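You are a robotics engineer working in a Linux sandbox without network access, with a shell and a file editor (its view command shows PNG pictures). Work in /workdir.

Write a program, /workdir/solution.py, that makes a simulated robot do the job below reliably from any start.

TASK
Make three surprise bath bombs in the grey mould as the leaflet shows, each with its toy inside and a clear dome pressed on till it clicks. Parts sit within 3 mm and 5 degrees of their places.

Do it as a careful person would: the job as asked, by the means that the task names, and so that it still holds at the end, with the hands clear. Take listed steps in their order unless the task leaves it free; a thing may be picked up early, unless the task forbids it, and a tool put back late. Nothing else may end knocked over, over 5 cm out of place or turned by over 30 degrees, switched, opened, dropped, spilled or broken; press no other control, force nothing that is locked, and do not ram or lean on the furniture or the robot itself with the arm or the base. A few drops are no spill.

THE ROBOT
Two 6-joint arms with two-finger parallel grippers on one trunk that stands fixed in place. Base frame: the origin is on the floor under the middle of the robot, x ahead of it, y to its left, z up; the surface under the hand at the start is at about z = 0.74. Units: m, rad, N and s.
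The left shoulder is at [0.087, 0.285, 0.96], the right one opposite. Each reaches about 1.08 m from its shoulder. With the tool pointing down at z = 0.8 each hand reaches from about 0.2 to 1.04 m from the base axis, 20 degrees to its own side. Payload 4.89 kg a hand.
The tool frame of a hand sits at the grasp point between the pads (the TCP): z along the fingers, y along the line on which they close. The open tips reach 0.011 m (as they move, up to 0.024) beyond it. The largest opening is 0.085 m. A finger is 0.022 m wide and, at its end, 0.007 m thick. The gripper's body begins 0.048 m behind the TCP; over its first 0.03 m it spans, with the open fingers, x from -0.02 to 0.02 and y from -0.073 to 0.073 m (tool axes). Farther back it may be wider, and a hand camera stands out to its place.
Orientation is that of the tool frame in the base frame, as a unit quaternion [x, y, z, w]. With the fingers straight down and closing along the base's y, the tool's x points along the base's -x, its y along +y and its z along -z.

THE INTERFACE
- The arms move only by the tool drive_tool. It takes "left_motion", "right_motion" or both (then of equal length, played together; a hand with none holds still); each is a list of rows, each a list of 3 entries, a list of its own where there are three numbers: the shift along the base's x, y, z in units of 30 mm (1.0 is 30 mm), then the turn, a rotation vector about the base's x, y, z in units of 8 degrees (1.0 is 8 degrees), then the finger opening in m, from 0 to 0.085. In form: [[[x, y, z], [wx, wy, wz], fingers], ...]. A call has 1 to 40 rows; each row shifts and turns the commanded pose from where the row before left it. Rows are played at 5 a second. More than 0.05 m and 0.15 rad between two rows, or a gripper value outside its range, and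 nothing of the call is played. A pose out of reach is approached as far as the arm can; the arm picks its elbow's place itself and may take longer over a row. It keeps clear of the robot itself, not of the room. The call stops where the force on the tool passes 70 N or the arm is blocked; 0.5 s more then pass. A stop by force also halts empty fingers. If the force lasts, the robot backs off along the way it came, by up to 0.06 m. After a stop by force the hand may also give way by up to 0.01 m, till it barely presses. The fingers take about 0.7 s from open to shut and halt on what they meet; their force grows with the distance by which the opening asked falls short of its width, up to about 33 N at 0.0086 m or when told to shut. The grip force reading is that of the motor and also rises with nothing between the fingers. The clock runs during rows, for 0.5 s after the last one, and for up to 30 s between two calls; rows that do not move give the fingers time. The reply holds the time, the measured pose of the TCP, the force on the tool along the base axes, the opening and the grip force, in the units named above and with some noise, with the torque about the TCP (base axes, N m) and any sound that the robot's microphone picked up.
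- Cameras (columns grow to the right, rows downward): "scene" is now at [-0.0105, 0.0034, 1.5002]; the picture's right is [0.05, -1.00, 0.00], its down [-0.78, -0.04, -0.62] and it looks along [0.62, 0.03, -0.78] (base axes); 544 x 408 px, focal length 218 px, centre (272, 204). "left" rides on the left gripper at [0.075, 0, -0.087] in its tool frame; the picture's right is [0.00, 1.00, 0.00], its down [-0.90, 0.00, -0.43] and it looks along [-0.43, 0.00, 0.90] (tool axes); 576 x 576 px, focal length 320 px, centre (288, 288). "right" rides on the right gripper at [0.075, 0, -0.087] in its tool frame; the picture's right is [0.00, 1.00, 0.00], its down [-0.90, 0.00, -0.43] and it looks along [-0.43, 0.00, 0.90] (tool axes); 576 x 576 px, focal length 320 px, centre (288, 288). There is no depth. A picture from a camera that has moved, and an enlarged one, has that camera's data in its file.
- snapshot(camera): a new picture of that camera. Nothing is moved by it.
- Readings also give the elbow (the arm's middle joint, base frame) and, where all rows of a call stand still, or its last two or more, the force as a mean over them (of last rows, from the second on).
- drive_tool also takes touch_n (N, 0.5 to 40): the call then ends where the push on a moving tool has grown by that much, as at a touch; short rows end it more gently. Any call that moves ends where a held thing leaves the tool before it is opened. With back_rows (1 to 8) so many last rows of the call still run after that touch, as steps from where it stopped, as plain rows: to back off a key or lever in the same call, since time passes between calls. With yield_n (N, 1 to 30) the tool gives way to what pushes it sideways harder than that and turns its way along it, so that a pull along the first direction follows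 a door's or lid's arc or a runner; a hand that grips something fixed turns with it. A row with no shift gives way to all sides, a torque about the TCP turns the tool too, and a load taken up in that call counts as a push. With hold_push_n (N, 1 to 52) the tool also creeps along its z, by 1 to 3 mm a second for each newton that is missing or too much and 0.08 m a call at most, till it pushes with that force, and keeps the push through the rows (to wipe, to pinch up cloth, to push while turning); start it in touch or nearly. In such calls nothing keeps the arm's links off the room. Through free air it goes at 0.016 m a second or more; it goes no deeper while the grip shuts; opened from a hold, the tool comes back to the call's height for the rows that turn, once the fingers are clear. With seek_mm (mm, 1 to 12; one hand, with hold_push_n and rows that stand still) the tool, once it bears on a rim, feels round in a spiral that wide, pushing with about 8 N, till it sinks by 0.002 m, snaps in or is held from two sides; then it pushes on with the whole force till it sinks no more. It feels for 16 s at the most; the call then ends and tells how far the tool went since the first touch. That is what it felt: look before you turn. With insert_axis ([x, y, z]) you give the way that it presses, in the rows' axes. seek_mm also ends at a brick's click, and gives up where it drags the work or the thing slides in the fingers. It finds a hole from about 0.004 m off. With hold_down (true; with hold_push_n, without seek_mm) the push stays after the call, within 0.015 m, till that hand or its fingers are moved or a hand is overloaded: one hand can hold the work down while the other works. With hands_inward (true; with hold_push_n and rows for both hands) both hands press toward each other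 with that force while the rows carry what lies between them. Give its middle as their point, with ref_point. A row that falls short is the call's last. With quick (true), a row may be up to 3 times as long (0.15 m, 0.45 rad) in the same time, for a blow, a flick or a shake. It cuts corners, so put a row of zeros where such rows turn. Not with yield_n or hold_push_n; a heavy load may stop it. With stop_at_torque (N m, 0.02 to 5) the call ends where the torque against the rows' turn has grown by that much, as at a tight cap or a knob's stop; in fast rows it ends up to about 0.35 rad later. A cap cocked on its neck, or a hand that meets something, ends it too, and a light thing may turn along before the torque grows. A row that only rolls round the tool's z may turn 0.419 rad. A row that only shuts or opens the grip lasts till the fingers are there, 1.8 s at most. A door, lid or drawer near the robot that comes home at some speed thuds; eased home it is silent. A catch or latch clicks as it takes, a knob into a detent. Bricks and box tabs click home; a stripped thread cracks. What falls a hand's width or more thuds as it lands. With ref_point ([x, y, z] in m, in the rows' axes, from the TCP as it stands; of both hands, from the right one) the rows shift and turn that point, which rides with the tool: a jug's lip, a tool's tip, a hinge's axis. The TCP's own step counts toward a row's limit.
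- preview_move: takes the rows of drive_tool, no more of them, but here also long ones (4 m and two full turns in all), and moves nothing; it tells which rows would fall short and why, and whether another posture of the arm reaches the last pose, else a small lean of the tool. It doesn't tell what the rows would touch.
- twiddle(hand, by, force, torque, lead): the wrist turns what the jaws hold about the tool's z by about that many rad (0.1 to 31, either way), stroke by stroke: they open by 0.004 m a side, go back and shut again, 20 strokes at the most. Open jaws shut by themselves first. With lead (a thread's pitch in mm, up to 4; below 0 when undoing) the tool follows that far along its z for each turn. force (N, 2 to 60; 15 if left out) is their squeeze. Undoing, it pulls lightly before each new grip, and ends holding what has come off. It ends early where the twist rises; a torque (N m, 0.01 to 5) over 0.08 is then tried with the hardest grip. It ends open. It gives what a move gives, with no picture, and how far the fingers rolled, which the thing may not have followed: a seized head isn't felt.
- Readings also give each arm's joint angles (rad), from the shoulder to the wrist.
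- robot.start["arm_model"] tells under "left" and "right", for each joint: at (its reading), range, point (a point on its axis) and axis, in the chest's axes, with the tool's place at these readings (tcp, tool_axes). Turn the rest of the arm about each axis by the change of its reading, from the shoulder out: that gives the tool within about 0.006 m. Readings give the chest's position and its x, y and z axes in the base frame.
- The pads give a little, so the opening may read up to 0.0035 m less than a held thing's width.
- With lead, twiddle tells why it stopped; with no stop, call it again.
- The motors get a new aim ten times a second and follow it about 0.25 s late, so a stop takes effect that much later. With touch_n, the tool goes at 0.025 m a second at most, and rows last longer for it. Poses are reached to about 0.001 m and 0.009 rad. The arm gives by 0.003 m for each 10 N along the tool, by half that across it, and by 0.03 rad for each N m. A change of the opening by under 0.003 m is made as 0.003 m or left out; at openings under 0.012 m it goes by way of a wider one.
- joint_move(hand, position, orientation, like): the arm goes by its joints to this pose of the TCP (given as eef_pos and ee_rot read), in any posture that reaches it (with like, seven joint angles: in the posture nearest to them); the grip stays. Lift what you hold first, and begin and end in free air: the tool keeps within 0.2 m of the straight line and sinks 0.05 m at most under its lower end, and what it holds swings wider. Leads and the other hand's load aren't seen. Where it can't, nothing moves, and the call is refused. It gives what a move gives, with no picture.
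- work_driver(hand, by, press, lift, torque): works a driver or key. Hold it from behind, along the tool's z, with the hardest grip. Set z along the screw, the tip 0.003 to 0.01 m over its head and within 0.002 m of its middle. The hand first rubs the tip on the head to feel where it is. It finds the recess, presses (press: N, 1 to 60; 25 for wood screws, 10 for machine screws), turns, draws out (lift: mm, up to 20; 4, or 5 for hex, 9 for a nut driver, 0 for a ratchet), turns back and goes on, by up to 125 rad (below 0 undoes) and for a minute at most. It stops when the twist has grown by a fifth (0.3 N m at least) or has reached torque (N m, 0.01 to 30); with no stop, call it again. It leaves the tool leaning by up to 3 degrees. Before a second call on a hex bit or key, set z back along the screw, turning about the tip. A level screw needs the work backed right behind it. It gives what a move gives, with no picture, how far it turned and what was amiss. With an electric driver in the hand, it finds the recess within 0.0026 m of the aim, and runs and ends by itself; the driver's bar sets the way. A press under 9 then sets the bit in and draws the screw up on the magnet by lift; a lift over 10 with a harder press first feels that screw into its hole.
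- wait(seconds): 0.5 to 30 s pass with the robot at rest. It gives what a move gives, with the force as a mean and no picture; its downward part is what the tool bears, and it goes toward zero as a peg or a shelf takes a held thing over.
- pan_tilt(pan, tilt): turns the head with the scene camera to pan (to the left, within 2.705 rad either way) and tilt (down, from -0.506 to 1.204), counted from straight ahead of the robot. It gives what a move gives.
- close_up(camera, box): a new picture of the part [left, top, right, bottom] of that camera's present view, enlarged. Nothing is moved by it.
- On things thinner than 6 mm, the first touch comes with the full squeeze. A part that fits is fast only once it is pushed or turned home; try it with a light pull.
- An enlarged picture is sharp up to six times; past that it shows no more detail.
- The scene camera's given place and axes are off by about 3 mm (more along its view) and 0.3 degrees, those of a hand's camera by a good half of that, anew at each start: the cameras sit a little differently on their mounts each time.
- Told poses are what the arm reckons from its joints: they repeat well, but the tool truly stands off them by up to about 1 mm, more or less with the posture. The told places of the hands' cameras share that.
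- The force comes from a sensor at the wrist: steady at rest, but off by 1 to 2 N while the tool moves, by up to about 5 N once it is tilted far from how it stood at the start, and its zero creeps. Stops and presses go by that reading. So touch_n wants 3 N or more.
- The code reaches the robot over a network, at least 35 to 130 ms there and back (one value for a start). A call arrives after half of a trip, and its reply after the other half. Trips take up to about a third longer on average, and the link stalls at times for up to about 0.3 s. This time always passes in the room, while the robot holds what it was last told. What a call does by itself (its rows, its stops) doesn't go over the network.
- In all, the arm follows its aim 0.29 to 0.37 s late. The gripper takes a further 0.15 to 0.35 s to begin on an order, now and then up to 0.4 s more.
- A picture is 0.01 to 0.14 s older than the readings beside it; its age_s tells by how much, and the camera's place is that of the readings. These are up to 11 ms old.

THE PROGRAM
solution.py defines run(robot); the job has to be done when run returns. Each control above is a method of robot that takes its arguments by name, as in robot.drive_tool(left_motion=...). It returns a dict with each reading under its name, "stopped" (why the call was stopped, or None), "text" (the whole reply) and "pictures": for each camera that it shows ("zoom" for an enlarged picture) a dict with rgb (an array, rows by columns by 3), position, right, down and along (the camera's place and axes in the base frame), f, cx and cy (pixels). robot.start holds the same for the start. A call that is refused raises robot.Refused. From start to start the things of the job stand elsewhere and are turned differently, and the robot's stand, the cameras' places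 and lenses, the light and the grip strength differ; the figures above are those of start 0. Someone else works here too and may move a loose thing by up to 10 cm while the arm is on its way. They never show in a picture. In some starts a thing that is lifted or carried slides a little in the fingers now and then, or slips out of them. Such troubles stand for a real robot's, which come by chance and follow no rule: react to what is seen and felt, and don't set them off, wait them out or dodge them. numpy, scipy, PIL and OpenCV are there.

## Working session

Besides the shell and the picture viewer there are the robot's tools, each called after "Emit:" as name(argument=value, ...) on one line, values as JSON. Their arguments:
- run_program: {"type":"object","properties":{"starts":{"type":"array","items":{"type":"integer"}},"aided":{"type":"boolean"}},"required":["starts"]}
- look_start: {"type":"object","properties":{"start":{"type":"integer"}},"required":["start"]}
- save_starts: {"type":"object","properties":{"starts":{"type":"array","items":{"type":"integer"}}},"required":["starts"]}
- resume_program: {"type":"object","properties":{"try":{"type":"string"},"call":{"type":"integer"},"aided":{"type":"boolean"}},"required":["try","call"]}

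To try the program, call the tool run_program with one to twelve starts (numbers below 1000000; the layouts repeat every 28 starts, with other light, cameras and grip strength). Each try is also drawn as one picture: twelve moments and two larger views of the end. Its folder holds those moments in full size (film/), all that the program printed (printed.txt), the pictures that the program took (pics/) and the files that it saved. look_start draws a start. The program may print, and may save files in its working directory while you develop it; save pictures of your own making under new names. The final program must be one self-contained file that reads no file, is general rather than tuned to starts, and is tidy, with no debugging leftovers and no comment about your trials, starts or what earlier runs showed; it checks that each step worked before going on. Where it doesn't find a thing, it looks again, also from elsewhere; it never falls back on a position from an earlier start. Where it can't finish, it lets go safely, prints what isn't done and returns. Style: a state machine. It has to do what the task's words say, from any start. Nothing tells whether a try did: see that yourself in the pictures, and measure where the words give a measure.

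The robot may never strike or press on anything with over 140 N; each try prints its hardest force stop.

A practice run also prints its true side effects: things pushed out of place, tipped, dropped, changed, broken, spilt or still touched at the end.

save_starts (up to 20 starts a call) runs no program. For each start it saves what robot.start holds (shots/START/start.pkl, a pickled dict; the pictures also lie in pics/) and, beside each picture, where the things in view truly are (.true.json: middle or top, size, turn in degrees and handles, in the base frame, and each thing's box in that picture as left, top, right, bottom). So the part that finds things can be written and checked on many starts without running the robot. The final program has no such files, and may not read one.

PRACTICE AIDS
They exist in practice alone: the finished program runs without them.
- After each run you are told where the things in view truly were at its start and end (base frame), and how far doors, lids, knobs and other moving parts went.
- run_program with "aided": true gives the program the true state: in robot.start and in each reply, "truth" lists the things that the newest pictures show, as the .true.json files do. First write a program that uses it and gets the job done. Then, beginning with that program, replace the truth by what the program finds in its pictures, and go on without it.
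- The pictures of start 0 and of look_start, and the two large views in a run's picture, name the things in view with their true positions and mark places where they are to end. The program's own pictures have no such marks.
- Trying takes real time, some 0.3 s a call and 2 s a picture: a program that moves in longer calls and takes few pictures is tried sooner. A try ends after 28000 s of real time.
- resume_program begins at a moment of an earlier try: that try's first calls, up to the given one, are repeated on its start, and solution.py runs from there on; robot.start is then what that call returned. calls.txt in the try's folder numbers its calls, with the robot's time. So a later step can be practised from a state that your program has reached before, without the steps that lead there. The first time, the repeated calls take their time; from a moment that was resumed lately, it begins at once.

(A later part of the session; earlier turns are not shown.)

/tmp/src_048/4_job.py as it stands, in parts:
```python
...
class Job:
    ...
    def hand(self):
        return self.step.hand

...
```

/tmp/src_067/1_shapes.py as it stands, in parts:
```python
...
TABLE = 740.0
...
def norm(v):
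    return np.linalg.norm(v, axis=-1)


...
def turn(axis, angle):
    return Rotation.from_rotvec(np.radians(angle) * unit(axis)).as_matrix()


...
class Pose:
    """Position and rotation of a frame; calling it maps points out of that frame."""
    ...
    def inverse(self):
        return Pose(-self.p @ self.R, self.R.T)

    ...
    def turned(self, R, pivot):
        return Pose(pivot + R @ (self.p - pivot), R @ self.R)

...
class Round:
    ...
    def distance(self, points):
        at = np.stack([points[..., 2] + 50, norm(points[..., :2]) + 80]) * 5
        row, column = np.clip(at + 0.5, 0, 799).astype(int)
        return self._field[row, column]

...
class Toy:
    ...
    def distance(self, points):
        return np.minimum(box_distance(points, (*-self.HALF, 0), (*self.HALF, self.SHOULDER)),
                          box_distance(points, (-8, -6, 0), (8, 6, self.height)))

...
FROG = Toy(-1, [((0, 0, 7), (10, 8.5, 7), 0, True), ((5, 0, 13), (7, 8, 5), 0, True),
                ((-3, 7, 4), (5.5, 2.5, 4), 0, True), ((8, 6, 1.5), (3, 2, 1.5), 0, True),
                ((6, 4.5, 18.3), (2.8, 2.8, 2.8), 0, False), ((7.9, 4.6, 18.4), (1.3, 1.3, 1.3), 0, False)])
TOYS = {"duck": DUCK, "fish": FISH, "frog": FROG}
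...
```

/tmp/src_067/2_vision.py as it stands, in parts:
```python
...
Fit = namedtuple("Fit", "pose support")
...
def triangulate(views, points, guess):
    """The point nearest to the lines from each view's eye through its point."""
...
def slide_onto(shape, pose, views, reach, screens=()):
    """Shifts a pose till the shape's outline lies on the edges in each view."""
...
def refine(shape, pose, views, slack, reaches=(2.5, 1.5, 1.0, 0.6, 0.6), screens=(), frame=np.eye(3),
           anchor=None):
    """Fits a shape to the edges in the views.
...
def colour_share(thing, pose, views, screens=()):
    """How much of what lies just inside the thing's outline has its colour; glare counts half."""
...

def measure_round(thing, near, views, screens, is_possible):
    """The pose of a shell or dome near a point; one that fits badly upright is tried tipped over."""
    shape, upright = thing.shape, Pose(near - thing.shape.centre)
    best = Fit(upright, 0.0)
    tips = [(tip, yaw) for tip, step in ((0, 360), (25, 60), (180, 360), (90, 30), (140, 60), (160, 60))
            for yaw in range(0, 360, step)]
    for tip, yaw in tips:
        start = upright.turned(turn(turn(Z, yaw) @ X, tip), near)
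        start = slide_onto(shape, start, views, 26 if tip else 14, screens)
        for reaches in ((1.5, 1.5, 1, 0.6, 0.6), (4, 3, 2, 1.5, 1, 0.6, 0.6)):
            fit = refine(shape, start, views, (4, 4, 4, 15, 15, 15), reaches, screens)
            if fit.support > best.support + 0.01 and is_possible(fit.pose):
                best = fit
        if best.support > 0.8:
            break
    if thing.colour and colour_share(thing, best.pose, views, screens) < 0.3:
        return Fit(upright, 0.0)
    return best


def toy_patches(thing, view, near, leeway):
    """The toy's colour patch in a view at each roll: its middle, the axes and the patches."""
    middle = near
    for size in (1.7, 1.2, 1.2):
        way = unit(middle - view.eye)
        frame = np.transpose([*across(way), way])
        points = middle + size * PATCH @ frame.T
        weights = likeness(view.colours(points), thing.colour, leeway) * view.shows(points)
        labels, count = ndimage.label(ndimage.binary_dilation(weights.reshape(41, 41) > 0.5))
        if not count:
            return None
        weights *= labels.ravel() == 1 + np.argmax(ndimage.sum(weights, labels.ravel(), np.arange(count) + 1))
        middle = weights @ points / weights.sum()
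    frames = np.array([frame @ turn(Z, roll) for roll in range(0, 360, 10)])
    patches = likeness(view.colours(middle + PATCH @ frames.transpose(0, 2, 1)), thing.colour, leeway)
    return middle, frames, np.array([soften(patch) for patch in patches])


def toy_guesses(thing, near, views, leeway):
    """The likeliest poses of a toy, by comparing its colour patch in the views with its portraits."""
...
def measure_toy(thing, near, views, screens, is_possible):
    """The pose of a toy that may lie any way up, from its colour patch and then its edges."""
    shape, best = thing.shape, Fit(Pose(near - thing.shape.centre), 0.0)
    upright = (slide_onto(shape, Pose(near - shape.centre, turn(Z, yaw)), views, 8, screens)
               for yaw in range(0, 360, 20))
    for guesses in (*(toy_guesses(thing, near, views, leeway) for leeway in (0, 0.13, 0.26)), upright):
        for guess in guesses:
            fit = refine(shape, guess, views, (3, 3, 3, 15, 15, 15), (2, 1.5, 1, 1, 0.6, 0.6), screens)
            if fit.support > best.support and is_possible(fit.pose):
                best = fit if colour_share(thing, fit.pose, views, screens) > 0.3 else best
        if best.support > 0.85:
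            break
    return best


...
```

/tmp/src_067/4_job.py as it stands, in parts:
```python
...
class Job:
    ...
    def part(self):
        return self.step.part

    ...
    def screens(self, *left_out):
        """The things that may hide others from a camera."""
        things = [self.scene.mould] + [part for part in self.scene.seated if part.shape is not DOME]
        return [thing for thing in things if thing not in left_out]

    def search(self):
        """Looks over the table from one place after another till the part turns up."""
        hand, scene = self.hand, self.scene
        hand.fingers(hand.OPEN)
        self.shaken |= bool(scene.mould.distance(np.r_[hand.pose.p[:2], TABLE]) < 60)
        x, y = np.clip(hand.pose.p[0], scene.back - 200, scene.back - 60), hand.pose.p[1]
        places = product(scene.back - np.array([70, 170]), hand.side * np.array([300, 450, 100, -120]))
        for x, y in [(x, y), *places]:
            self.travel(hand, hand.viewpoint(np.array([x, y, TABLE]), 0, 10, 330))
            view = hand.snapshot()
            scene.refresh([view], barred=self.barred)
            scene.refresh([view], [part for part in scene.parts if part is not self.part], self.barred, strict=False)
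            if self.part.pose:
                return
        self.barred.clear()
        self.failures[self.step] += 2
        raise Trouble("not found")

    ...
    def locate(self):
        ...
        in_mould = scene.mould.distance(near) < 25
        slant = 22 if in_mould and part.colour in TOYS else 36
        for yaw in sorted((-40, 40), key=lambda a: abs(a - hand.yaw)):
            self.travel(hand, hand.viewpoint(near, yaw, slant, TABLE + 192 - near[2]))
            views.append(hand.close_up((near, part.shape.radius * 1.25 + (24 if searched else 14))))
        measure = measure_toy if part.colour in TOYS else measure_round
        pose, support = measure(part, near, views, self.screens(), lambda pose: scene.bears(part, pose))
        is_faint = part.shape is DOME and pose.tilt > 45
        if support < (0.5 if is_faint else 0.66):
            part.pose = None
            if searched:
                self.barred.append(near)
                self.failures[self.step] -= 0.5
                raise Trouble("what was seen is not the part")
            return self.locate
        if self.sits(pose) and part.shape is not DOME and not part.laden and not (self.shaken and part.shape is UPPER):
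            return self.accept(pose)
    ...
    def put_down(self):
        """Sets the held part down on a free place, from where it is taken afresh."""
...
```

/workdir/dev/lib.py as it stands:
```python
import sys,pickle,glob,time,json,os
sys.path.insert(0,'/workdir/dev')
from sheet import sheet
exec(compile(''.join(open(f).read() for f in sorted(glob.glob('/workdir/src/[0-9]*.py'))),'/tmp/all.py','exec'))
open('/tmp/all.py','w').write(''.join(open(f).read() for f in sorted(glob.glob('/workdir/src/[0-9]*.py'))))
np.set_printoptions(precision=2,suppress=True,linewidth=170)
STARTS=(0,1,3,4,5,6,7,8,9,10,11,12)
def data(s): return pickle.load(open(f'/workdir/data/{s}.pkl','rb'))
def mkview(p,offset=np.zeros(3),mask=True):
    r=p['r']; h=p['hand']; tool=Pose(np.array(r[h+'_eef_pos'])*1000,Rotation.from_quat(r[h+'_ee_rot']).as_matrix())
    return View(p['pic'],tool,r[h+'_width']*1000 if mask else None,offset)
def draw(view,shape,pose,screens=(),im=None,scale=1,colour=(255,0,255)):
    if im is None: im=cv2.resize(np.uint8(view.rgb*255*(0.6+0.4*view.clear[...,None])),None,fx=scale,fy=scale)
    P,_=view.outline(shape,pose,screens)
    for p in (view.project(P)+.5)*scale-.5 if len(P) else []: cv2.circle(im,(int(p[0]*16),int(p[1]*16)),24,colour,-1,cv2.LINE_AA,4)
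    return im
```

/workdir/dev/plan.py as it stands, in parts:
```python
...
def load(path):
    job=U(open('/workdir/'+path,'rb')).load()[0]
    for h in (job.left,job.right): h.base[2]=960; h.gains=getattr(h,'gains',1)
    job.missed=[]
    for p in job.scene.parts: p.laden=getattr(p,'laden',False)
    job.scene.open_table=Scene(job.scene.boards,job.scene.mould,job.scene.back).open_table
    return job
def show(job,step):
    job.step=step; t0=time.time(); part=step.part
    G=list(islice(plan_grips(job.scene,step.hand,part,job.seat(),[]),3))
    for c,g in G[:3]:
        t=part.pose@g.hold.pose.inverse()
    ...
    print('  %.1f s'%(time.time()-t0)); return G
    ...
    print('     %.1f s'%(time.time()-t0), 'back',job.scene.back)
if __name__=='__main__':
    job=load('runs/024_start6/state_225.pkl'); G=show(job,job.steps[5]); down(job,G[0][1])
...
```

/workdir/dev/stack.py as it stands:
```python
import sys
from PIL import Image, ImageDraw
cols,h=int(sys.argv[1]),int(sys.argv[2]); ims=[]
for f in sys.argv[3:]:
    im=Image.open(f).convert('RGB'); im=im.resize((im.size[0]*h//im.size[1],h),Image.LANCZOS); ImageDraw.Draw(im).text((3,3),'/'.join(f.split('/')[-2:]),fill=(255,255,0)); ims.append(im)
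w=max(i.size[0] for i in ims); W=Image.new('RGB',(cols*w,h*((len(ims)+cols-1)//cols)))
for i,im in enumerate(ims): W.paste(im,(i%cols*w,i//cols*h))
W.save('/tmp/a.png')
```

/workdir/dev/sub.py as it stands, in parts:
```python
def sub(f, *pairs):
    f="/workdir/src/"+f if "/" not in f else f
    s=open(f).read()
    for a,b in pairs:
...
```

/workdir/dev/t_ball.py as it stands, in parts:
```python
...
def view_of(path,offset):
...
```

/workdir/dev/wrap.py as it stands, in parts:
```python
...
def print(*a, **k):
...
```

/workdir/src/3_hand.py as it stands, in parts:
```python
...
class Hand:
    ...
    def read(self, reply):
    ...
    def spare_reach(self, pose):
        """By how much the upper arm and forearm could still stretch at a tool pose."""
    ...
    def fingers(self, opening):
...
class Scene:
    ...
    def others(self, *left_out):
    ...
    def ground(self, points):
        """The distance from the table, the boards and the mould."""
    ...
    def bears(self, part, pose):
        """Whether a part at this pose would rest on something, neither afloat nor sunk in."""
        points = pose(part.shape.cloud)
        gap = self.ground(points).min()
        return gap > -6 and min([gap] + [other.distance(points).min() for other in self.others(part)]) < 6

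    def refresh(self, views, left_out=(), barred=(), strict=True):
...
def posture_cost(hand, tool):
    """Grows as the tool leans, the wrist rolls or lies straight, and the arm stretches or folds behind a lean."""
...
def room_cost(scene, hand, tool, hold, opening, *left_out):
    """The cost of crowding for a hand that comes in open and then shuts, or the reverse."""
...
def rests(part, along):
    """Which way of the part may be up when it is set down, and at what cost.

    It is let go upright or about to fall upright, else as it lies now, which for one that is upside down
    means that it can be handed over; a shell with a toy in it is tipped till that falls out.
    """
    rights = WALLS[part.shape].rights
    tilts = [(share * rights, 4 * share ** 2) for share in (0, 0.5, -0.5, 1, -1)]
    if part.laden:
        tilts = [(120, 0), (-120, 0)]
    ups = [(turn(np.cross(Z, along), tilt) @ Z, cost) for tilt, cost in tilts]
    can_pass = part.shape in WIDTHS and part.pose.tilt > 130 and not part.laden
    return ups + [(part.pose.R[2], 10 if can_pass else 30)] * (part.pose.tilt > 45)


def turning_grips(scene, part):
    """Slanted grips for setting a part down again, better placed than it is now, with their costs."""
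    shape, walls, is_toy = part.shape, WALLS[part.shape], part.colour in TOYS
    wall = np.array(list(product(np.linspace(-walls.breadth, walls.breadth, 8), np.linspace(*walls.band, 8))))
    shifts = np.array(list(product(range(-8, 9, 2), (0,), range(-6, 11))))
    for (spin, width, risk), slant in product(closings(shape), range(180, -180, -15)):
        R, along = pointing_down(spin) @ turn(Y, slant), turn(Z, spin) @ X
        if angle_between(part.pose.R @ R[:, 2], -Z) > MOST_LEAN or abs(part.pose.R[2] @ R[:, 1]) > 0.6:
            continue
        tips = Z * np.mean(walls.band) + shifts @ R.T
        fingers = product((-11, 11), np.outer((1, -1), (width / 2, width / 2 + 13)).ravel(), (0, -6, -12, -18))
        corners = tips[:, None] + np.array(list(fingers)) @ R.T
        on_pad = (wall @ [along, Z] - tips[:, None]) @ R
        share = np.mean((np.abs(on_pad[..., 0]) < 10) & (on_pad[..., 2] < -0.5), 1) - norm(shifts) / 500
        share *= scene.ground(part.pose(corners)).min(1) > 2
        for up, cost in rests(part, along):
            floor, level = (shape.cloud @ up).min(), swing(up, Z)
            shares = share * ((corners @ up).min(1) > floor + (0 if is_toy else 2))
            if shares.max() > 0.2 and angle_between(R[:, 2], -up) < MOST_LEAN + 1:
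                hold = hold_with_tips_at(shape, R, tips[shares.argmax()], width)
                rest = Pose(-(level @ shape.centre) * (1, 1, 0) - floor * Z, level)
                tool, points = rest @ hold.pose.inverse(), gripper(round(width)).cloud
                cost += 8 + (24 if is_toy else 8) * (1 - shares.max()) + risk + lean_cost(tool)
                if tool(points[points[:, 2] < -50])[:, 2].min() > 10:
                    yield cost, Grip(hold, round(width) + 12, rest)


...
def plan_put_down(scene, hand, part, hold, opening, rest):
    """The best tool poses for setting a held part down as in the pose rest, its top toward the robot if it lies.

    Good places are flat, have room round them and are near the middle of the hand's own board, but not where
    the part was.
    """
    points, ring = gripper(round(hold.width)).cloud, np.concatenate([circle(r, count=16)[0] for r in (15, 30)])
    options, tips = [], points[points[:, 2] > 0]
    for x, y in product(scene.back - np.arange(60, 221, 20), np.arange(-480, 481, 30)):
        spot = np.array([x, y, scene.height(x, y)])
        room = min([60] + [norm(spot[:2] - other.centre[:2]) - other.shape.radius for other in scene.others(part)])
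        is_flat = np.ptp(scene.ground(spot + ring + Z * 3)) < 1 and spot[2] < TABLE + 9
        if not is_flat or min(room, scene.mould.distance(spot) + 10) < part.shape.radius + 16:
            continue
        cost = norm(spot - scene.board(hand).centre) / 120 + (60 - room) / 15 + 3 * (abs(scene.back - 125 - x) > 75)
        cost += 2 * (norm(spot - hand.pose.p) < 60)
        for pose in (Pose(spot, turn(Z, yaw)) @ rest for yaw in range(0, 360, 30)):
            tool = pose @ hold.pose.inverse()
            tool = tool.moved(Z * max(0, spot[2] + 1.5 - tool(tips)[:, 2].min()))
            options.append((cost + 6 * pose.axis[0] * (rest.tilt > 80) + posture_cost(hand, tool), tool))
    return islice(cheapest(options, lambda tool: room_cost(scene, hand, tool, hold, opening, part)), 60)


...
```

```bash
cd /workdir; cat > /tmp/ed.py <<'EOF'
import sys; sys.path.insert(0,'dev')
from sub import sub
sub('3_hand.py',
('''    It is let go upright or about to fall upright, else as it lies now, which for one that is upside down
    means that it can be handed over; a shell with a toy in it is tipped till that falls out.
''','''    It is let go upright or about to fall upright, else as it lies now. Of those that are upside down, a toy
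    is laid on its side and any other is handed over. A shell with a toy in it is tipped till that falls out.
'''),
('''    if part.laden:
        tilts = [(120, 0), (-120, 0)]
''','''    if part.pose.tilt > 100 and part.colour in TOYS:
        tilts += [(90, 14), (-90, 14)]
    if part.laden:
        tilts = [(120, 0), (-120, 0)]
'''))
EOF
python3 /tmp/ed.py; ls runs/067_start226/state_5*.pkl runs/067_start226/state_6*.pkl | tr '\n' ' '; cat > dev/t_lad.py <<'EOF'
from plan import *
job=load('runs/067_start226/state_592.pkl'); s=job.steps[1]; job.step=s
for p in (s.part.pose.p,(494,330,747.5),(540,300,747.5),(575,360,747.5)):
    s.part.pose=Pose(p); print(p, job.scene.back)
    L=[]
    for cost,grip in turning_grips(job.scene,s.part):
        t=s.part.pose@grip.hold.pose.inverse(); L.append((cost+posture_cost(s.hand,t),cost,t,grip))
    L.sort(key=lambda l:l[0])
    for c,c0,t,g in L[:2]: print('  %.1f %.1f'%(c,c0),t.axis,'spare %.0f'%s.hand.spare_reach(t),'room %.1f'%room_cost(job.scene,s.hand,t,g.hold,g.opening,s.part),g.put_down.tilt)
    G=show(job,s)
print([(p.name[:8],p.pose and p.pose.p.round()) for p in job.scene.parts])
EOF
cd dev; python3 t_lad.py
```

```text
runs/067_start226/state_522.pkl runs/067_start226/state_538.pkl runs/067_start226/state_545.pkl runs/067_start226/state_550.pkl runs/067_start226/state_571.pkl runs/067_start226/state_592.pkl runs/067_start226/state_613.pkl runs/067_start226/state_634.pkl runs/067_start226/state_655.pkl runs/067_start226/state_676.pkl runs/067_start226/state_697.pkl [493.74 269.72 747.6 ] 634.0
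  20.6 13.9 [ 0.22  0.84 -0.5 ] spare 406 room 388.7 119.99999999960912
  20.8 13.9 [ 0.    0.87 -0.5 ] spare 344 room 367.7 119.99999999960912
  cost 51.0 [494. 270. 779.] axis [ 0.  0. -1.] roll 2 spare 476 w 48.0 57 room 0.0 down tilt 0
  cost 51.1 [494. 270. 779.] axis [ 0.  0. -1.] roll -13 spare 476 w 47.99999999999999 57 room 0.0 down tilt 0
  cost 51.1 [494. 270. 779.] axis [ 0.  0. -1.] roll 17 spare 476 w 47.999999999999986 57 room 0.0 down tilt 0
  1.5 s
(494, 330, 747.5) 634.0
  20.7 13.9 [ 0.    0.87 -0.5 ] spare 388 room 370.3 119.99999999960912
  20.9 13.9 [-0.22  0.84 -0.5 ] spare 332 room 370.3 119.99999999960909
  cost 51.0 [494. 330. 778.] axis [ 0.  0. -1.] roll -6 spare 492 w 48.0 57 room 0.0 down tilt 0
  cost 51.1 [494. 330. 778.] axis [ 0.  0. -1.] roll 9 spare 492 w 47.999999999999986 57 room 0.0 down tilt 0
  cost 51.2 [494. 330. 778.] axis [ 0.  0. -1.] roll -21 spare 492 w 47.99999999999999 57 room 0.0 down tilt 0
  1.5 s
(540, 300, 747.5) 634.0
  20.6 13.9 [ 0.22  0.84 -0.5 ] spare 394 room 370.3 119.99999999960912
  20.7 13.9 [ 0.    0.87 -0.5 ] spare 331 room 376.7 119.99999999960912
  cost 51.0 [540. 300. 778.] axis [ 0.  0. -1.] roll -2 spare 439 w 48.0 57 room 0.0 down tilt 0
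  cost 51.1 [540. 300. 778.] axis [ 0.  0. -1.] roll 13 spare 439 w 48.000000000000014 57 room 0.0 down tilt 0
  cost 51.1 [540. 300. 778.] axis [ 0.  0. -1.] roll -17 spare 439 w 48.00000000000001 57 room 0.0 down tilt 0
  1.5 s
(575, 360, 747.5) 634.0
  20.2 13.9 [ 0.43  0.75 -0.5 ] spare 440 room 370.3 119.99999999960912
  20.4 13.9 [ 0.22  0.84 -0.5 ] spare 399 room 370.3 119.99999999960912
  cost 51.1 [575. 360. 778.] axis [ 0.  0. -1.] roll 7 spare 415 w 48.000000000000014 57 room 0.0 down tilt 0
  cost 51.1 [575. 360. 778.] axis [ 0.  0. -1.] roll -8 spare 415 w 48.0 57 room 0.0 down tilt 0
  cost 51.2 [575. 360. 778.] axis [ 0.  0. -1.] roll 22 spare 415 w 47.99999999999999 57 room 0.0 down tilt 0
  1.6 s
[('pink low', array([540.,  63., 748.])), ('blue low', array([575., 360., 748.])), ('green lo', array([557., -96., 747.])), ('white up', array([641., 109., 740.])), ('yellow u', array([609.,   3., 764.])), ('purple u', array([425., 132., 740.])), ('dome for', array([ 464., -306.,  748.])), ('dome for', array([ 552., -407.,  748.])), ('dome for', array([ 524., -207.,  748.])), ('duck', array([539.,  63., 760.])), ('fish', array([548., -23., 748.])), ('frog', array([557., -96., 759.]))]
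```

```bash
cd /workdir; cat > /tmp/ed.py <<'EOF'
import sys; sys.path.insert(0,'dev')
from sub import sub
sub('3_hand.py',
('''                if tool(points[points[:, 2] < -50])[:, 2].min() > 10:
''','''                if part.laden or tool(points[points[:, 2] < -50])[:, 2].min() > 10:
'''),
('''    options, tips = [], points[points[:, 2] > 0]
''','''    options, spare = [], np.where(points[:, 2] < -50, 8, 1.5)
'''),
('''spot[2] + 1.5 - tool(tips)[:, 2].min()))''','''spot[2] - (tool(points)[:, 2] - spare).min()))'''),
)
EOF
python3 /tmp/ed.py; cd dev; python3 t_lad.py | grep cost | head -3; cd ..; for r in 227 228 235; do grep -A40 "dome.*DROP" runs/067_start$r/log.txt | tail -41 | grep "fit\|SEARCH\|DROP" | cut -c1-140 | head -12; echo; done; grep -n "snapshot" runs/067_start227/calls.txt | tail -3; ls runs/067_start227/pics | tail -5
```

```text
  cost 19.7 [504. 272. 773.] axis [-0.84 -0.22 -0.5 ] roll 6 spare 231 w 47.7 60 room 0.0 down tilt 120
  cost 19.8 [503. 275. 773.] axis [-0.75 -0.43 -0.5 ] roll 11 spare 261 w 47.7 60 room 0.0 down tilt 120
  cost 19.8 [501. 262. 773.] axis [-0.61  0.61 -0.5 ] roll -16 spare 225 w 47.7 60 room 0.0 down tilt 120
1576 #725 PRINT dome for the blue cup: DROP at [664. -58. 846.]
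1576 #725 SEARCH dome for the blue cup w 59.2
1594 #732    fit f172 Round [692.5 -83.1 768.3] t91.7 y6.2 s0.37 err [-0.  -0.7 -0.5] true t116 y91.0
1594 #732 SEARCH dome for the blue cup w 85.1
1666 #748    fit f173 Round [637.3 -34.4 763.1] t28.0 y-8.5 s0.33 err [ -6.5 -85.4   8.7] true t0 y-150.0
1666 #748 SEARCH dome for the blue cup w 85.1
1688 #754    fit f174 Round [693.3 -84.  772.5] t99.4 y3.5 s0.35 err [ 0.4 -0.7  0.4] true t116 y91.0
1688 #754 SEARCH dome for the blue cup w 85.1
1770 #772 SEARCH dome for the blue cup w 85.1
1801 #780    fit f175 Round [693.1 -82.7 768. ] t91.8 y3.0 s0.38 err [ 0.6 -0.7 -0.8] true t116 y91.0
1801 #780 SEARCH dome for the blue cup w 85.1
1828 #786    fit f176 Round [692.2 -82.8 769.4] t94.0 y0.0 s0.36 err [-0.4 -0.6 -0.4] true t116 y91.0

 946 #444 PRINT dome for the pink cup: DROP at [719. -79. 845.]
 946 #444 SEARCH dome for the pink cup w 58.8
 963 #451    fit f111 Round [758.8 -28.8 782.4] t131.6 y24.6 s0.62 err [-0.2  0.8 -0.5] true t130 y-51.0
 986 #456    fit f112 Round [613.2  61.9 747.2] t0.1 y-0.9 s0.92 err [-0.8 -0.1 -0.1] true t0 y80.0
 993 #460    fit f113 Round [690.1 -78.3 771.4] t0.2 y0.8 s1.00 err [-0.8 -0.3  0.4] true t0 y5.0
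 999 #464    fit f114 Round [651.9  -7.7 771.2] t0.1 y-0.5 s1.00 err [-1.1 -0.6  0.2] true t0 y-137.0
1014 #469    fit f115 Round [771.  -41.2 736.8] t2.7 y3.5 s0.33 err [ 5.8  6.6 -3.7] true t130 y-51.0
1014 #469 SEARCH dome for the pink cup w 84.7
1037 #475    fit f116 Round [760.3 -28.8 781.5] t132.7 y12.5 s0.48 err [ 0.   0.8 -1.8] true t130 y-51.0
1037 #475 SEARCH dome for the pink cup w 84.7
1119 #495    fit f117 Round [750.5 -25.1 765.6] t88.9 y-0.0 s0.27 err [-0.8  0.8  0.1] true t130 y-51.0
1119 #495 SEARCH dome for the pink cup w 84.7

 875 #439 PRINT dome for the green cup: DROP at [ 730. -174.  846.]
 875 #439 SEARCH dome for the green cup w 59.7
 892 #446    fit f134 Round [ 727.6 -172.3  773.4] t88.4 y-1.3 s0.39 err [ 1.2 -0.9 -1.9] true t63 y-60.0
 892 #446 SEARCH dome for the green cup w 85.3
 969 #464 SEARCH dome for the green cup w 85.3
1013 #476    fit f135 Round [ 718.3 -149.8  789.1] t146.7 y24.9 s0.39 err [ 3.6 -8.  -8.2] true t63 y-60.0
1013 #476 SEARCH dome for the green cup w 85.3
1087 #494 SEARCH dome for the green cup w 85.3
1135 #506    fit f136 Round [ 718.4 -160.1  791.6] t139.5 y29.5 s0.42 err [ 2.7 -2.9 -3.8] true t63 y-60.0
1135 #506 SEARCH dome for the green cup w 85.3

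849:849 2057.9 s snapshot
861:861 2081.6 s snapshot
869:869 2099.0 s snapshot
928_right.png
929_zoom.json
929_zoom.png
936_scene.json
936_scene.png
```

```bash
cd /workdir; python3 dev/stack.py 1 330 runs/067_start227/f172* runs/067_start228/f116* runs/067_start235/f134*
```

```text
(no output)
```

View /tmp/a.png

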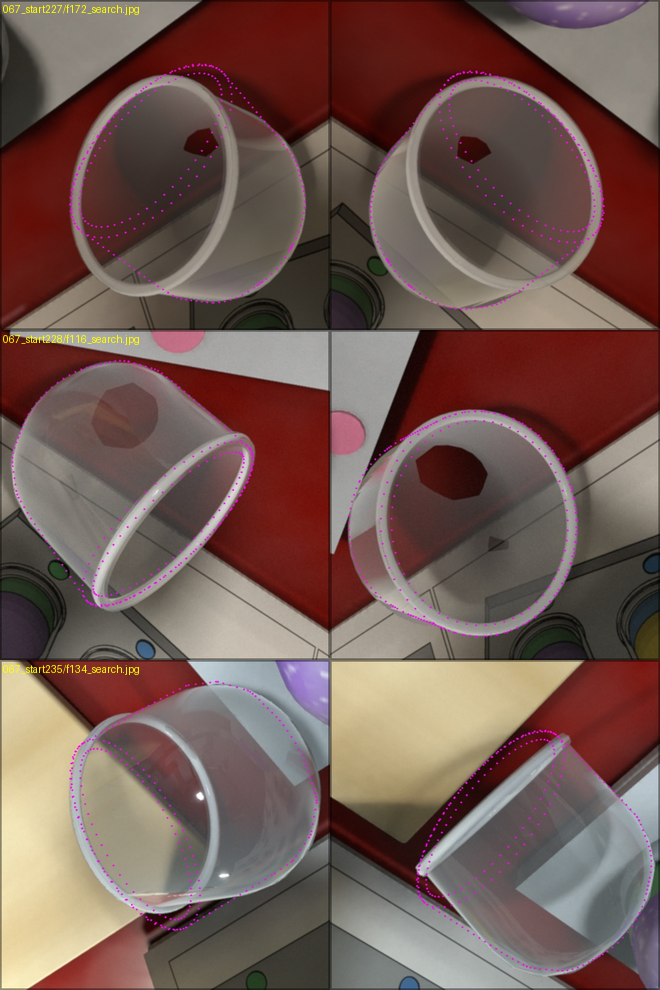

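```bash
cd /workdir/dev; cat > mkset.py <<'EOF'
# collects the two-view measurements of parts that truly lay tipped (or on the mould)
from plan import *
from t_ball import view_of
import re
out=[]
for run in sorted(sum((glob.glob('/workdir/runs/%s_*'%n) for n in ('045','056','061','066','067')),[])):
    L=open(run+'/log.txt').read().splitlines()
    if not L[0].split()[1]=='#0': continue
    calls=[l.split() for l in open(run+'/calls.txt').read().splitlines()]
    cu=[int(c[0]) for c in calls if 'close_up' in c]; Zs=sorted(glob.glob(run+'/pics/*zoom.png'),key=lambda p:int(os.path.basename(p).split('_')[0]))
    if len(cu)!=len(Zs): print('skip',run); continue
    states=sorted(int(re.search(r'_(\d+).pkl',p).group(1)) for p in glob.glob(run+'/state_*.pkl')); name=None; n=Counter()
    for l in L:
        m=re.search(r'(LOCATE|SEARCH) (.*) w ',l)
        if m: name=m.group(2); continue
        m=re.search(r'#(\d+)    fit (f\d+) (Round|Toy) \[([^\]]*)\] t([\d.]+) y\S+ s([\d.]+) err \[([^\]]*)\] true t(\d+)',l)
        if not m: continue
        if not glob.glob(run+'/%s_[ls][oe][ca]*.jpg'%m.group(2)): continue
        k=int(m.group(1)); err=np.array(m.group(7).split(),float); tt=int(m.group(8)); s=float(m.group(6))
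        if norm(err)>16 or (tt<20 and s>0.66) or n[name,tt]>=3: continue
        if m.group(3)=='Toy' and s>0.8: continue
        n[name,tt]+=1
        idx=[i for i,c in enumerate(cu) if c<=k][-2:]
        out.append(dict(run=run[14:],state=max(x for x in states if x<=k),name=name,pics=[Zs[i] for i in idx],f=m.group(2),tt=tt,t=float(m.group(5)),s=s,err=err))
        print(out[-1]['run'],m.group(2),name,'true',tt,'fit',m.group(5),s,err)
pickle.dump(out,open('set.pkl','wb'))
EOF
python3 mkset.py | awk '{print}' | cut -c1-110 | grep -v "lower shell true \(1[0-9][0-9]\|[0-9][0-9]\) fit .* 0\.[89]" | head -70
```

```text
045_start114 f089 white upper shell true 180 fit 179.6 0.82 [ 0.5 -1.3 -0.2]
045_start114 f091 white upper shell true 180 fit 179.5 0.81 [ 0.1 -1.7  0.2]
045_start115 f009 pink lower shell true 180 fit 179.8 1.0 [-0.1  1.2  0.2]
045_start115 f011 pink lower shell true 0 fit 89.0 0.56 [-6.3  3.3  5.2]
045_start115 f092 white upper shell true 162 fit 161.8 0.88 [0.  0.8 0.3]
045_start115 f094 white upper shell true 180 fit 179.8 0.83 [-0.1  1.1  0.2]
045_start116 f089 yellow upper shell true 180 fit 179.9 0.82 [-1.2 -0.7  0.2]
045_start116 f091 yellow upper shell true 180 fit 179.9 0.82 [-0.9 -0.6  0.2]
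045_start116 f106 purple upper shell true 34 fit 33.6 1.0 [-0.9 -0.3  0.5]
045_start117 f087 yellow upper shell true 51 fit 16.0 0.84 [3.5 1.3 3. ]
045_start120 f082 yellow upper shell true 180 fit 179.4 0.81 [-0.5  0.8  0.3]
045_start121 f087 white upper shell true 180 fit 179.6 0.81 [-0.5  0.1  0.3]
045_start122 f022 blue lower shell true 15 fit 157.5 0.51 [-0.5  5.  -5.3]
045_start122 f023 blue lower shell true 15 fit 16.5 0.47 [ 2.3 -0.9 -3.8]
045_start123 f102 purple upper shell true 180 fit 179.8 0.83 [-1.2 -0.2  0.1]
045_start123 f104 purple upper shell true 0 fit 92.4 0.35 [10.1  3.7 -4.8]
056_start178 f077 yellow upper shell true 180 fit 179.8 0.82 [-1.   0.3  0.1]
056_start178 f087 yellow upper shell true 180 fit 179.8 0.81 [-1.   0.3  0.1]
056_start178 f089 yellow upper shell true 180 fit 179.7 0.83 [-1.  -0.2  0.1]
066_start196 f011 pink lower shell true 180 fit 179.3 1.0 [-0.6  0.   0.4]
066_start196 f012 pink lower shell true 180 fit 179.4 1.0 [-0.7  0.   0.5]
067_start226 f108 white upper shell true 180 fit 179.9 0.81 [-1.4  0.5  0.2]
067_start226 f115 white upper shell true 180 fit 179.9 0.81 [-1.4  0.5  0.2]
067_start226 f128 yellow upper shell true 180 fit 180.0 0.83 [-1.4  0.6  0.2]
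067_start227 f121 yellow upper shell true 180 fit 179.5 0.83 [ 0.5 -0.4  0.1]
067_start227 f128 yellow upper shell true 180 fit 179.6 0.84 [ 0.6 -0.4  0.2]
067_start227 f130 yellow upper shell true 180 fit 179.3 0.86 [1.  0.1 0.2]
067_start227 f172 dome for the blue cup true 116 fit 91.7 0.37 [-0.  -0.7 -0.5]
067_start227 f174 dome for the blue cup true 116 fit 99.4 0.35 [ 0.4 -0.7  0.4]
067_start227 f175 dome for the blue cup true 116 fit 91.8 0.38 [ 0.6 -0.7 -0.8]
067_start228 f111 dome for the pink cup true 130 fit 131.6 0.62 [-0.2  0.8 -0.5]
067_start228 f115 dome for the pink cup true 130 fit 2.7 0.33 [ 5.8  6.6 -3.7]
067_start228 f116 dome for the pink cup true 130 fit 132.7 0.48 [ 0.   0.8 -1.8]
067_start229 f098 white upper shell true 166 fit 166.3 0.79 [ 0.2 -0.3 -0.6]
067_start229 f105 white upper shell true 166 fit 166.3 0.79 [ 0.1 -0.1 -0.3]
067_start229 f129 purple upper shell true 180 fit 179.1 0.83 [ 0.5  0.7 -0.1]
067_start229 f139 purple upper shell true 180 fit 179.1 0.84 [ 0.5  0.5 -0.1]
067_start229 f177 dome for the green cup true 151 fit 151.0 0.92 [0.  0.  0.4]
067_start229 f179 dome for the green cup true 151 fit 151.0 0.93 [0.2 0.1 0.2]
067_start231 f151 dome for the blue cup true 151 fit 153.1 0.57 [-0.3  0.7  0.3]
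067_start231 f154 dome for the blue cup true 151 fit 154.5 0.55 [-0.4  0.8  0.2]
067_start232 f018 blue lower shell true 180 fit 179.0 1.0 [-0.2 -0.2 -0. ]
067_start232 f020 blue lower shell true 180 fit 179.0 1.0 [-0.  -0.2 -0. ]
067_start234 f070 frog true 92 fit 3.5 0.67 [  6.2  -0.9 -14.5]
067_start234 f075 frog true 92 fit 15.1 0.66 [10.6 -4.3 -9.9]
067_start234 f077 frog true 92 fit 158.8 0.56 [ 0.9  1.  -6.1]
067_start235 f134 dome for the green cup true 63 fit 88.4 0.39 [ 1.2 -0.9 -1.9]
067_start235 f135 dome for the green cup true 63 fit 146.7 0.39 [ 3.6 -8.  -8.2]
067_start235 f136 dome for the green cup true 63 fit 139.5 0.42 [ 2.7 -2.9 -3.8]
067_start236 f103 purple upper shell true 48 fit 23.8 0.75 [-9.  -0.8  1.3]
067_start237 f114 purple upper shell true 180 fit 179.8 0.82 [-0.3 -0.5 -0. ]
067_start237 f118 purple upper shell true 180 fit 179.9 0.82 [-0.3 -0.6  0.1]
067_start237 f131 dome for the blue cup true 89 fit 89.8 0.73 [ 0.3 -0.3  1.1]
067_start237 f135 dome for the blue cup true 89 fit 89.8 0.75 [ 0.3 -0.5  0.9]
067_start237 f149 dome for the green cup true 130 fit 130.4 0.87 [-0.1 -0.5  1.6]
067_start237 f152 dome for the green cup true 130 fit 130.6 0.85 [-0.1 -0.5  1.6]
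```

```bash
cd /workdir/dev; cat > t_set.py <<'EOF'
from plan import *
from t_ball import view_of
from multiprocessing import Pool
import re
S=pickle.load(open('set.pkl','rb'))
def case(c):
    job=load('runs/%s/state_%d.pkl'%(c['run'],c['state'])); part=[p for p in job.scene.parts if p.name==c['name']][0]
    best=None
    for h in (job.left,job.right):
        v=view_of(c['pics'][1],h.camera_offset)
        j=json.load(open(c['pics'][1][:-4]+'.json'))
        d=abs(j['cx']) ; 
    L=open('/workdir/runs/%s/calls.txt'%c['run']).read()
    pics=sorted(glob.glob('/workdir/runs/%s/pics/*.png'%c['run']),key=lambda p:int(os.path.basename(p).split('_')[0]))
    i=pics.index(c['pics'][0]); prev=[p for p in pics[:i] if 'left' in p or 'right' in p][-1]
    h=job.right if ('dome' in c['name'] or c['name'] in TOYS) else job.left
    views=[view_of(p,h.camera_offset) for p in c['pics']]
    for v in views: v.rgb=np.minimum(v.raw*h.gains,np.min(h.gains))
    pts=[v.eye+v.axes.T@np.r_[(v.size/2-0.5-v.middle)/v.f,1]*200 for v in views]
    near=triangulate(views,pts,pts[0])
    l=[l for l in open('/workdir/runs/%s/log.txt'%c['run']) if ' fit %s '%c['f'] in l][0]
    return job,part,views,near
def one(c):
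    job,part,views,near=case(c); t0=time.time()
    f=measure_toy if part.colour in TOYS else measure_round
    fit=f(part,near,views,job.screens(),lambda p:job.scene.bears(part,p))
    ok=abs(fit.pose.tilt-c['tt'])<4
    cv2.imwrite('/tmp/set_%s_%s.jpg'%(c['run'],c['f']),np.hstack([draw(v,part.shape,fit.pose,job.screens()) for v in views])[...,::-1])
    return '%s %s %-8s true %3d was %5.1f %.2f now %5.1f %.2f %4.1fs %s'%(c['run'],c['f'],c['name'][:8],c['tt'],c['t'],c['s'],fit.pose.tilt,fit.support,time.time()-t0,'' if ok else 'BAD')
if __name__=='__main__':
    S=[c for c in S if c['tt']!=180 or len(sys.argv)>1]
    with Pool(os.cpu_count()) as p: print('\n'.join(p.map(one,S,1)))
EOF
cat > /tmp/ed.py <<'EOF'
s=open('/workdir/src/2_vision.py').read()
a=s.index('def measure_round'); b=s.index('def toy_patches')
s=s[:a]+'''def measure_round(thing, near, views, screens, is_possible):
    """The pose of a shell or dome near a point.

    One that fits badly upright is tried tipped every way, and then tipped less and less from the best fit so far.
    """
    shape = thing.shape
    best = upright = Fit(Pose(near - shape.centre), 0.0)
    rough = [(0, 360), (25, 60), (180, 360), (90, 30), (140, 45), (55, 45), (115, 30), (160, 60)]
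    for count, (tip, step) in enumerate(rough + [(25, 45), (12, 60), (6, 60), (3, 90)]):
        base, reach = (upright.pose, 26 if tip else 14) if count < len(rough) else (best.pose, 4)
        for yaw in range(0, 360, step):
            start = base.turned(turn(base.R @ turn(Z, yaw) @ X, tip), base(shape.centre))
            start = slide_onto(shape, start, views, reach, screens)
            for reaches in ((1.5, 1.5, 1, 0.6, 0.6), (4, 3, 2, 1.5, 1, 0.6, 0.6)):
                fit = refine(shape, start, views, (4, 4, 4, 15, 15, 15), reaches, screens)
                if fit.support > best.support + 0.01 and is_possible(fit.pose):
                    best = fit
        if best.support > (0.8 if best.pose.tilt < 5 or best.pose.tilt > 175 else 0.88):
            break
    return upright if thing.colour and colour_share(thing, best.pose, views, screens) < 0.3 else best


'''+s[b:]
open('/workdir/src/2_vision.py','w').write(s)
EOF
python3 /tmp/ed.py; nproc; export OMP_NUM_THREADS=1 OPENBLAS_NUM_THREADS=1; time python3 t_set.py
```

```text
2
045_start115 f011 pink low true   0 was  89.0 0.56 now   0.1 0.91  9.4s 
045_start115 f023 blue low true  28 was  27.7 0.97 now  27.7 0.96  1.5s 
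045_start115 f092 white up true 162 was 161.8 0.88 now 161.9 0.87 15.0s 
045_start116 f106 purple u true  34 was  33.6 1.00 now  33.6 1.00  1.0s 
045_start117 f018 blue low true  29 was  29.2 0.95 now  29.2 0.95  1.4s 
045_start117 f087 yellow u true  51 was  16.0 0.84 now  50.7 1.00  1.0s 
045_start118 f016 blue low true  32 was  31.5 0.91 now  31.5 0.92  1.4s 
045_start121 f018 blue low true  24 was  23.8 0.91 now  23.8 0.90  1.4s 
045_start122 f009 pink low true  31 was  30.2 0.92 now  30.3 0.92  1.6s 
045_start122 f022 blue low true  15 was 157.5 0.51 now  97.5 0.54  9.4s BAD
045_start122 f023 blue low true  15 was  16.5 0.47 now  93.5 0.50 12.4s BAD
045_start123 f009 pink low true  22 was  21.6 0.94 now  21.6 0.94  0.2s 
045_start123 f104 purple u true   0 was  92.4 0.35 now  10.5 0.94  1.4s BAD
056_start174 f016 blue low true  32 was  31.6 0.94 now  31.6 0.95  1.3s 
067_start227 f172 dome for true 116 was  91.7 0.37 now 117.2 0.74 26.2s 
067_start227 f174 dome for true 116 was  99.4 0.35 now 116.9 0.73 23.8s 
067_start227 f175 dome for true 116 was  91.8 0.38 now 117.2 0.76 20.3s 
067_start228 f111 dome for true 130 was 131.6 0.62 now 130.3 0.77 15.7s 
067_start228 f115 dome for true 130 was   2.7 0.33 now 129.7 0.79 16.3s 
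067_start228 f116 dome for true 130 was 132.7 0.48 now 130.3 0.77 15.7s 
067_start229 f009 pink low true  26 was  25.7 0.94 now  25.7 0.94  1.0s 
067_start229 f010 pink low true  26 was  25.7 0.95 now  25.7 0.95  1.0s 
067_start229 f098 white up true 166 was 166.3 0.79 now 166.4 0.80  8.9s 
067_start229 f105 white up true 166 was 166.3 0.79 now 166.4 0.79 12.4s 
067_start229 f177 dome for true 151 was 151.0 0.92 now 151.0 0.93  7.4s 
067_start229 f179 dome for true 151 was 151.0 0.93 now 151.0 0.94  8.0s 
067_start230 f016 blue low true  32 was  31.7 0.96 now  31.7 0.96  1.2s 
067_start231 f027 green lo true  21 was  21.1 0.92 now  21.1 0.91  1.0s 
067_start231 f151 dome for true 151 was 153.1 0.57 now 151.6 0.73 19.0s 
067_start231 f154 dome for true 151 was 154.5 0.55 now 151.0 0.77 19.9s 
067_start234 f070 frog     true  92 was   3.5 0.67 now 167.7 0.56  2.7s BAD
067_start234 f075 frog     true  92 was  15.1 0.66 now 142.5 0.59  2.5s BAD
067_start234 f077 frog     true  92 was 158.8 0.56 now 121.4 0.53  2.1s BAD
067_start235 f134 dome for true  63 was  88.4 0.39 now  62.6 0.81 25.6s 
067_start235 f135 dome for true  63 was 146.7 0.39 now  62.8 0.81 24.3s 
067_start235 f136 dome for true  63 was 139.5 0.42 now  62.8 0.81 24.6s 
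067_start236 f103 purple u true  48 was  23.8 0.75 now  47.7 1.00  7.0s 
067_start237 f131 dome for true  89 was  89.8 0.73 now  89.8 0.73 17.1s 
067_start237 f135 dome for true  89 was  89.8 0.75 now  89.7 0.78 22.7s 
067_start237 f149 dome for true 130 was 130.4 0.87 now 130.4 0.86 19.9s 
067_start237 f152 dome for true 130 was 130.6 0.85 now 130.5 0.87 20.3s 
real	3m52.109s
user	7m15.522s
sys	0m2.418s
```

```bash
cd /workdir; for r in 228 232; do grep -A75 "frog: DROP" runs/067_start$r/log.txt | grep "Toy\|PRINT\|tool" | cut -c1-130 | head -9; echo; done; grep -A30 "frog: DROP" runs/067_start234/log.txt | grep "Toy\|PRINT\|tool" | cut -c1-130 | head -6; a=$(grep -A75 "frog: DROP" runs/067_start228/log.txt | grep Toy | sed -n 3p | grep -o "f[0-9][0-9][0-9]");  b=$(grep -A75 "frog: DROP" runs/067_start232/log.txt | grep Toy | sed -n 2p | grep -o "f[0-9][0-9][0-9]"); python3 dev/stack.py 2 260 runs/067_start234/f070* runs/067_start228/$a* runs/067_start232/$b* /tmp/set_045_start122_f022.jpg
```

```text
 434 #218 PRINT frog: DROP at [584. -97. 846.]
 451 #225    fit f064 Toy [610.5  79.2 748.8] t5.4 y23.1 s0.55 
 451 #225 PRINT frog: what was seen is not the part
 465 #231    fit f065 Toy [604.7  56.3 748.9] t2.2 y-156.5 s0.66 
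 465 #231 PRINT frog: what was seen is not the part
 516 #249 PRINT frog: not found
 530 #255    fit f066 Toy [609.1  45.9 748.2] t5.5 y-34.3 s0.78 
 536 #259    fit f067 Toy [607.9  45.9 748.2] t5.5 y-34.3 s0.71 
 536 #259    tool [610.9  47.1 781.7] lean 6 roll -64 open 30 width 16 room 33.5 

1153 #584 PRINT frog: DROP at [484. -82. 845.]
1184 #597    fit f095 Toy [512.  -11.5 747.2] t14.3 y52.0 s0.60 
1184 #597 PRINT frog: what was seen is not the part
1221 #611    fit f096 Toy [511.6 -38.1 748.8] t2.7 y-68.6 s0.77 
1230 #615    fit f097 Toy [509.8 -35.6 750.6] t0.0 y-68.6 s0.56 
1230 #615    tool [509.8 -35.6 782.8] lean 0 roll 84 open 30 width 16 room 34.3 
1238 #618    drive [509.5 -36.  798.4] F [0.4, -0.5, 0.5] w 29.6 stopped in row 10 (right hand): the force on the tool changed by 
1238 #618 PRINT frog: a finger met something
1250 #624    fit f098 Toy [510.6 -37.8 744.1] t7.5 y32.2 s0.64 

 416 #215 PRINT frog: DROP at [621.  -1. 845.]
 431 #222    fit f070 Toy [625.7  -5.3 744.1] t3.5 y-56.8 s0.67 err [  6.2  -0.9 -14.5] true t92 y38.0
 438 #226    fit f071 Toy [624.9  -7.6 744.1] t3.5 y-56.8 s0.35 err [  5.4  -3.2 -14.5] true t92 y38.0
 438 #226 PRINT frog: it has been moved
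 452 #232    fit f072 Toy [626.6  -6.8 743.5] t6.5 y-56.8 s0.66 err [  6.7  -1.6 -15. ] true t92 y38.0
 462 #236    fit f073 Toy [626.2  -7.1 743.5] t6.5 y-56.8 s0.31 err [  6.3  -1.9 -15. ] true t92 y38.0
```

View /tmp/a.png

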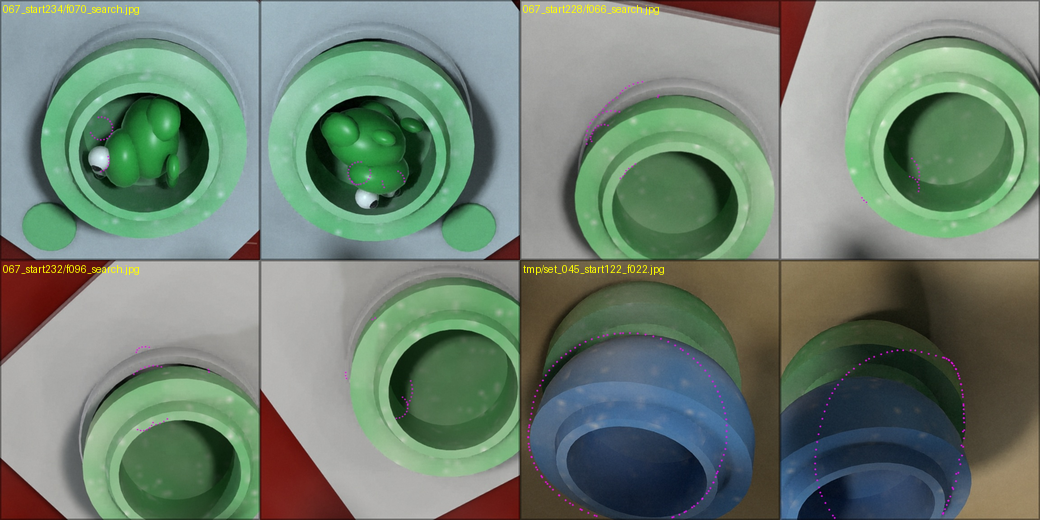

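```bash
cd /workdir; cat > /tmp/ed.py <<'EOF'
import sys; sys.path.insert(0,'dev')
from sub import sub
sub('3_hand.py',
('''        gap = self.ground(points).min()
        return gap > -6 and min([gap] + [other.distance(points).min() for other in self.others(part)]) < 6
''','''        firm = min([self.ground(points).min()] + [other.distance(points).min() for other in self.seated])
        return firm > -5 and min([firm] + [other.distance(points).min() for other in self.others(part)]) < 6
'''))
sub('2_vision.py',
('''    upright = (slide_onto(shape, Pose(near - shape.centre, turn(Z, yaw)), views, 8, screens)
               for yaw in range(0, 360, 20))
    for guesses in (*(toy_guesses(thing, near, views, leeway) for leeway in (0, 0.13, 0.26)), upright):
''','''
    def all_round(rolls):
        for roll, yaw in product(rolls, range(0, 360, 20)):
            yield slide_onto(shape, upright.turned(turn(Z, yaw) @ turn(X, roll), near), views, 8, screens)

    by_colour = [toy_guesses(thing, near, views, leeway) for leeway in (0, 0.13, 0.26, -0.2)]
    for guesses in (*by_colour, all_round([0]), all_round([90, -90, 180])):
'''),
('''    shape, best = thing.shape, Fit(Pose(near - thing.shape.centre), 0.0)
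''','''    shape, upright = thing.shape, Pose(near - thing.shape.centre)
    best = Fit(upright, 0.0)
'''))
sub('4_job.py',
('''        """Looks over the table from one place after another till the part turns up."""
        hand, scene = self.hand, self.scene
        hand.fingers(hand.OPEN)
        self.shaken |= bool(scene.mould.distance(np.r_[hand.pose.p[:2], TABLE]) < 60)
''','''        """Looks over the table from one place after another till the part turns up.

        One that was lost by the mould may have fallen straight into its seat, so that comes first.
        """
        hand, scene, seat = self.hand, self.scene, self.seat()
        hand.fingers(hand.OPEN)
        self.shaken |= bool(scene.mould.distance(np.r_[hand.pose.p[:2], TABLE]) < 60)
        if self.shaken and all(norm((place - seat.p)[:2]) > 1 for place in self.barred):
            self.part.pose = seat
            return
'''),
("(0.5 if is_faint else 0.66)","(0.6 if is_faint else 0.66)"),
)
EOF
python3 /tmp/ed.py; cd dev; cat > t_frog.py <<'EOF'
from t_set import *
for c in S:
    if c['name']=='frog':
        job,part,views,near=case(c); job.step=job.steps[5]
        for n in (near, job.seat()(FROG.centre)):
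            t0=time.time(); fit=measure_toy(part,n,views,job.screens(),lambda p:job.scene.bears(part,p)); print(n,fit.pose(FROG.centre),fit.pose.tilt,fit.support,'%.1fs'%(time.time()-t0))
for run,f in (('067_start228','f066'),('067_start232','f096'),('067_start228','f065')):
    r='/workdir/runs/'+run; l=[l for l in open(r+'/log.txt') if ' fit %s '%f in l][0]; k=int(re.search(r'#(\d+)',l).group(1))
    cu=[int(c.split()[0]) for c in open(r+'/calls.txt') if 'close_up' in c]; Zs=sorted(glob.glob(r+'/pics/*zoom.png'),key=lambda p:int(os.path.basename(p).split('_')[0]))
    st=max(x for x in (int(re.search(r'_(\d+).pkl',p).group(1)) for p in glob.glob(r+'/state_*.pkl')) if x<=k)
    job,part,views,near=case(dict(run=run,state=st,name='frog',f=f,pics=[Zs[i] for i,c in enumerate(cu) if c<=k][-2:])); job.step=job.steps[5]
    for n in (near, job.seat()(FROG.centre)):
        fit=measure_toy(part,n,views,job.screens(),lambda p:job.scene.bears(part,p)); print('empty',n,fit.pose(FROG.centre),fit.pose.tilt,fit.support)
EOF
export OMP_NUM_THREADS=1; python3 t_frog.py
```

```text
[626.34  -1.81 746.83] [618.46  -2.59 774.85] 43.27289256685801 0.6524776348618648 3.9s
[619.94  -2.1  769.51] [618.42  -2.68 774.84] 42.98007038777253 0.6598407294718139 7.4s
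[628.19  -9.66 747.85] [618.72  -2.33 775.73] 54.80137907761219 0.644071375354055 2.9s
[619.94  -2.1  769.51] [618.8   -2.76 773.62] 42.38306520280808 0.6602415992869987 8.7s
[626.21  -2.78 747.2 ] [617.33  -4.18 773.26] 93.59142638497605 0.6052032339626847 3.4s
[619.94  -2.1  769.51] [619.17  -2.8  773.26] 39.40521571126833 0.7152353227138519 10.5s
empty [611.33  52.69 745.27] [596.52  58.48 795.98] 57.55078491417549 0.36600568341581446
empty [612.5   62.91 769.5 ] [621.81  65.17 755.66] 96.22835370835578 0.46550774307393317
empty [519.69 -43.42 748.26] [517.06 -25.42 778.65] 59.54120192564024 0.43262916653096173
empty [521.7  -27.19 769.49] [521.35 -30.98 774.06] 92.45299712710637 0.4278482608678864
empty [609.15  59.62 743.96] [599.97  64.9  794.71] 58.674467968715376 0.3431782879956989
empty [612.5   62.91 769.5 ] [618.07  58.51 755.56] 95.78232701335386 0.4630119905752294
```

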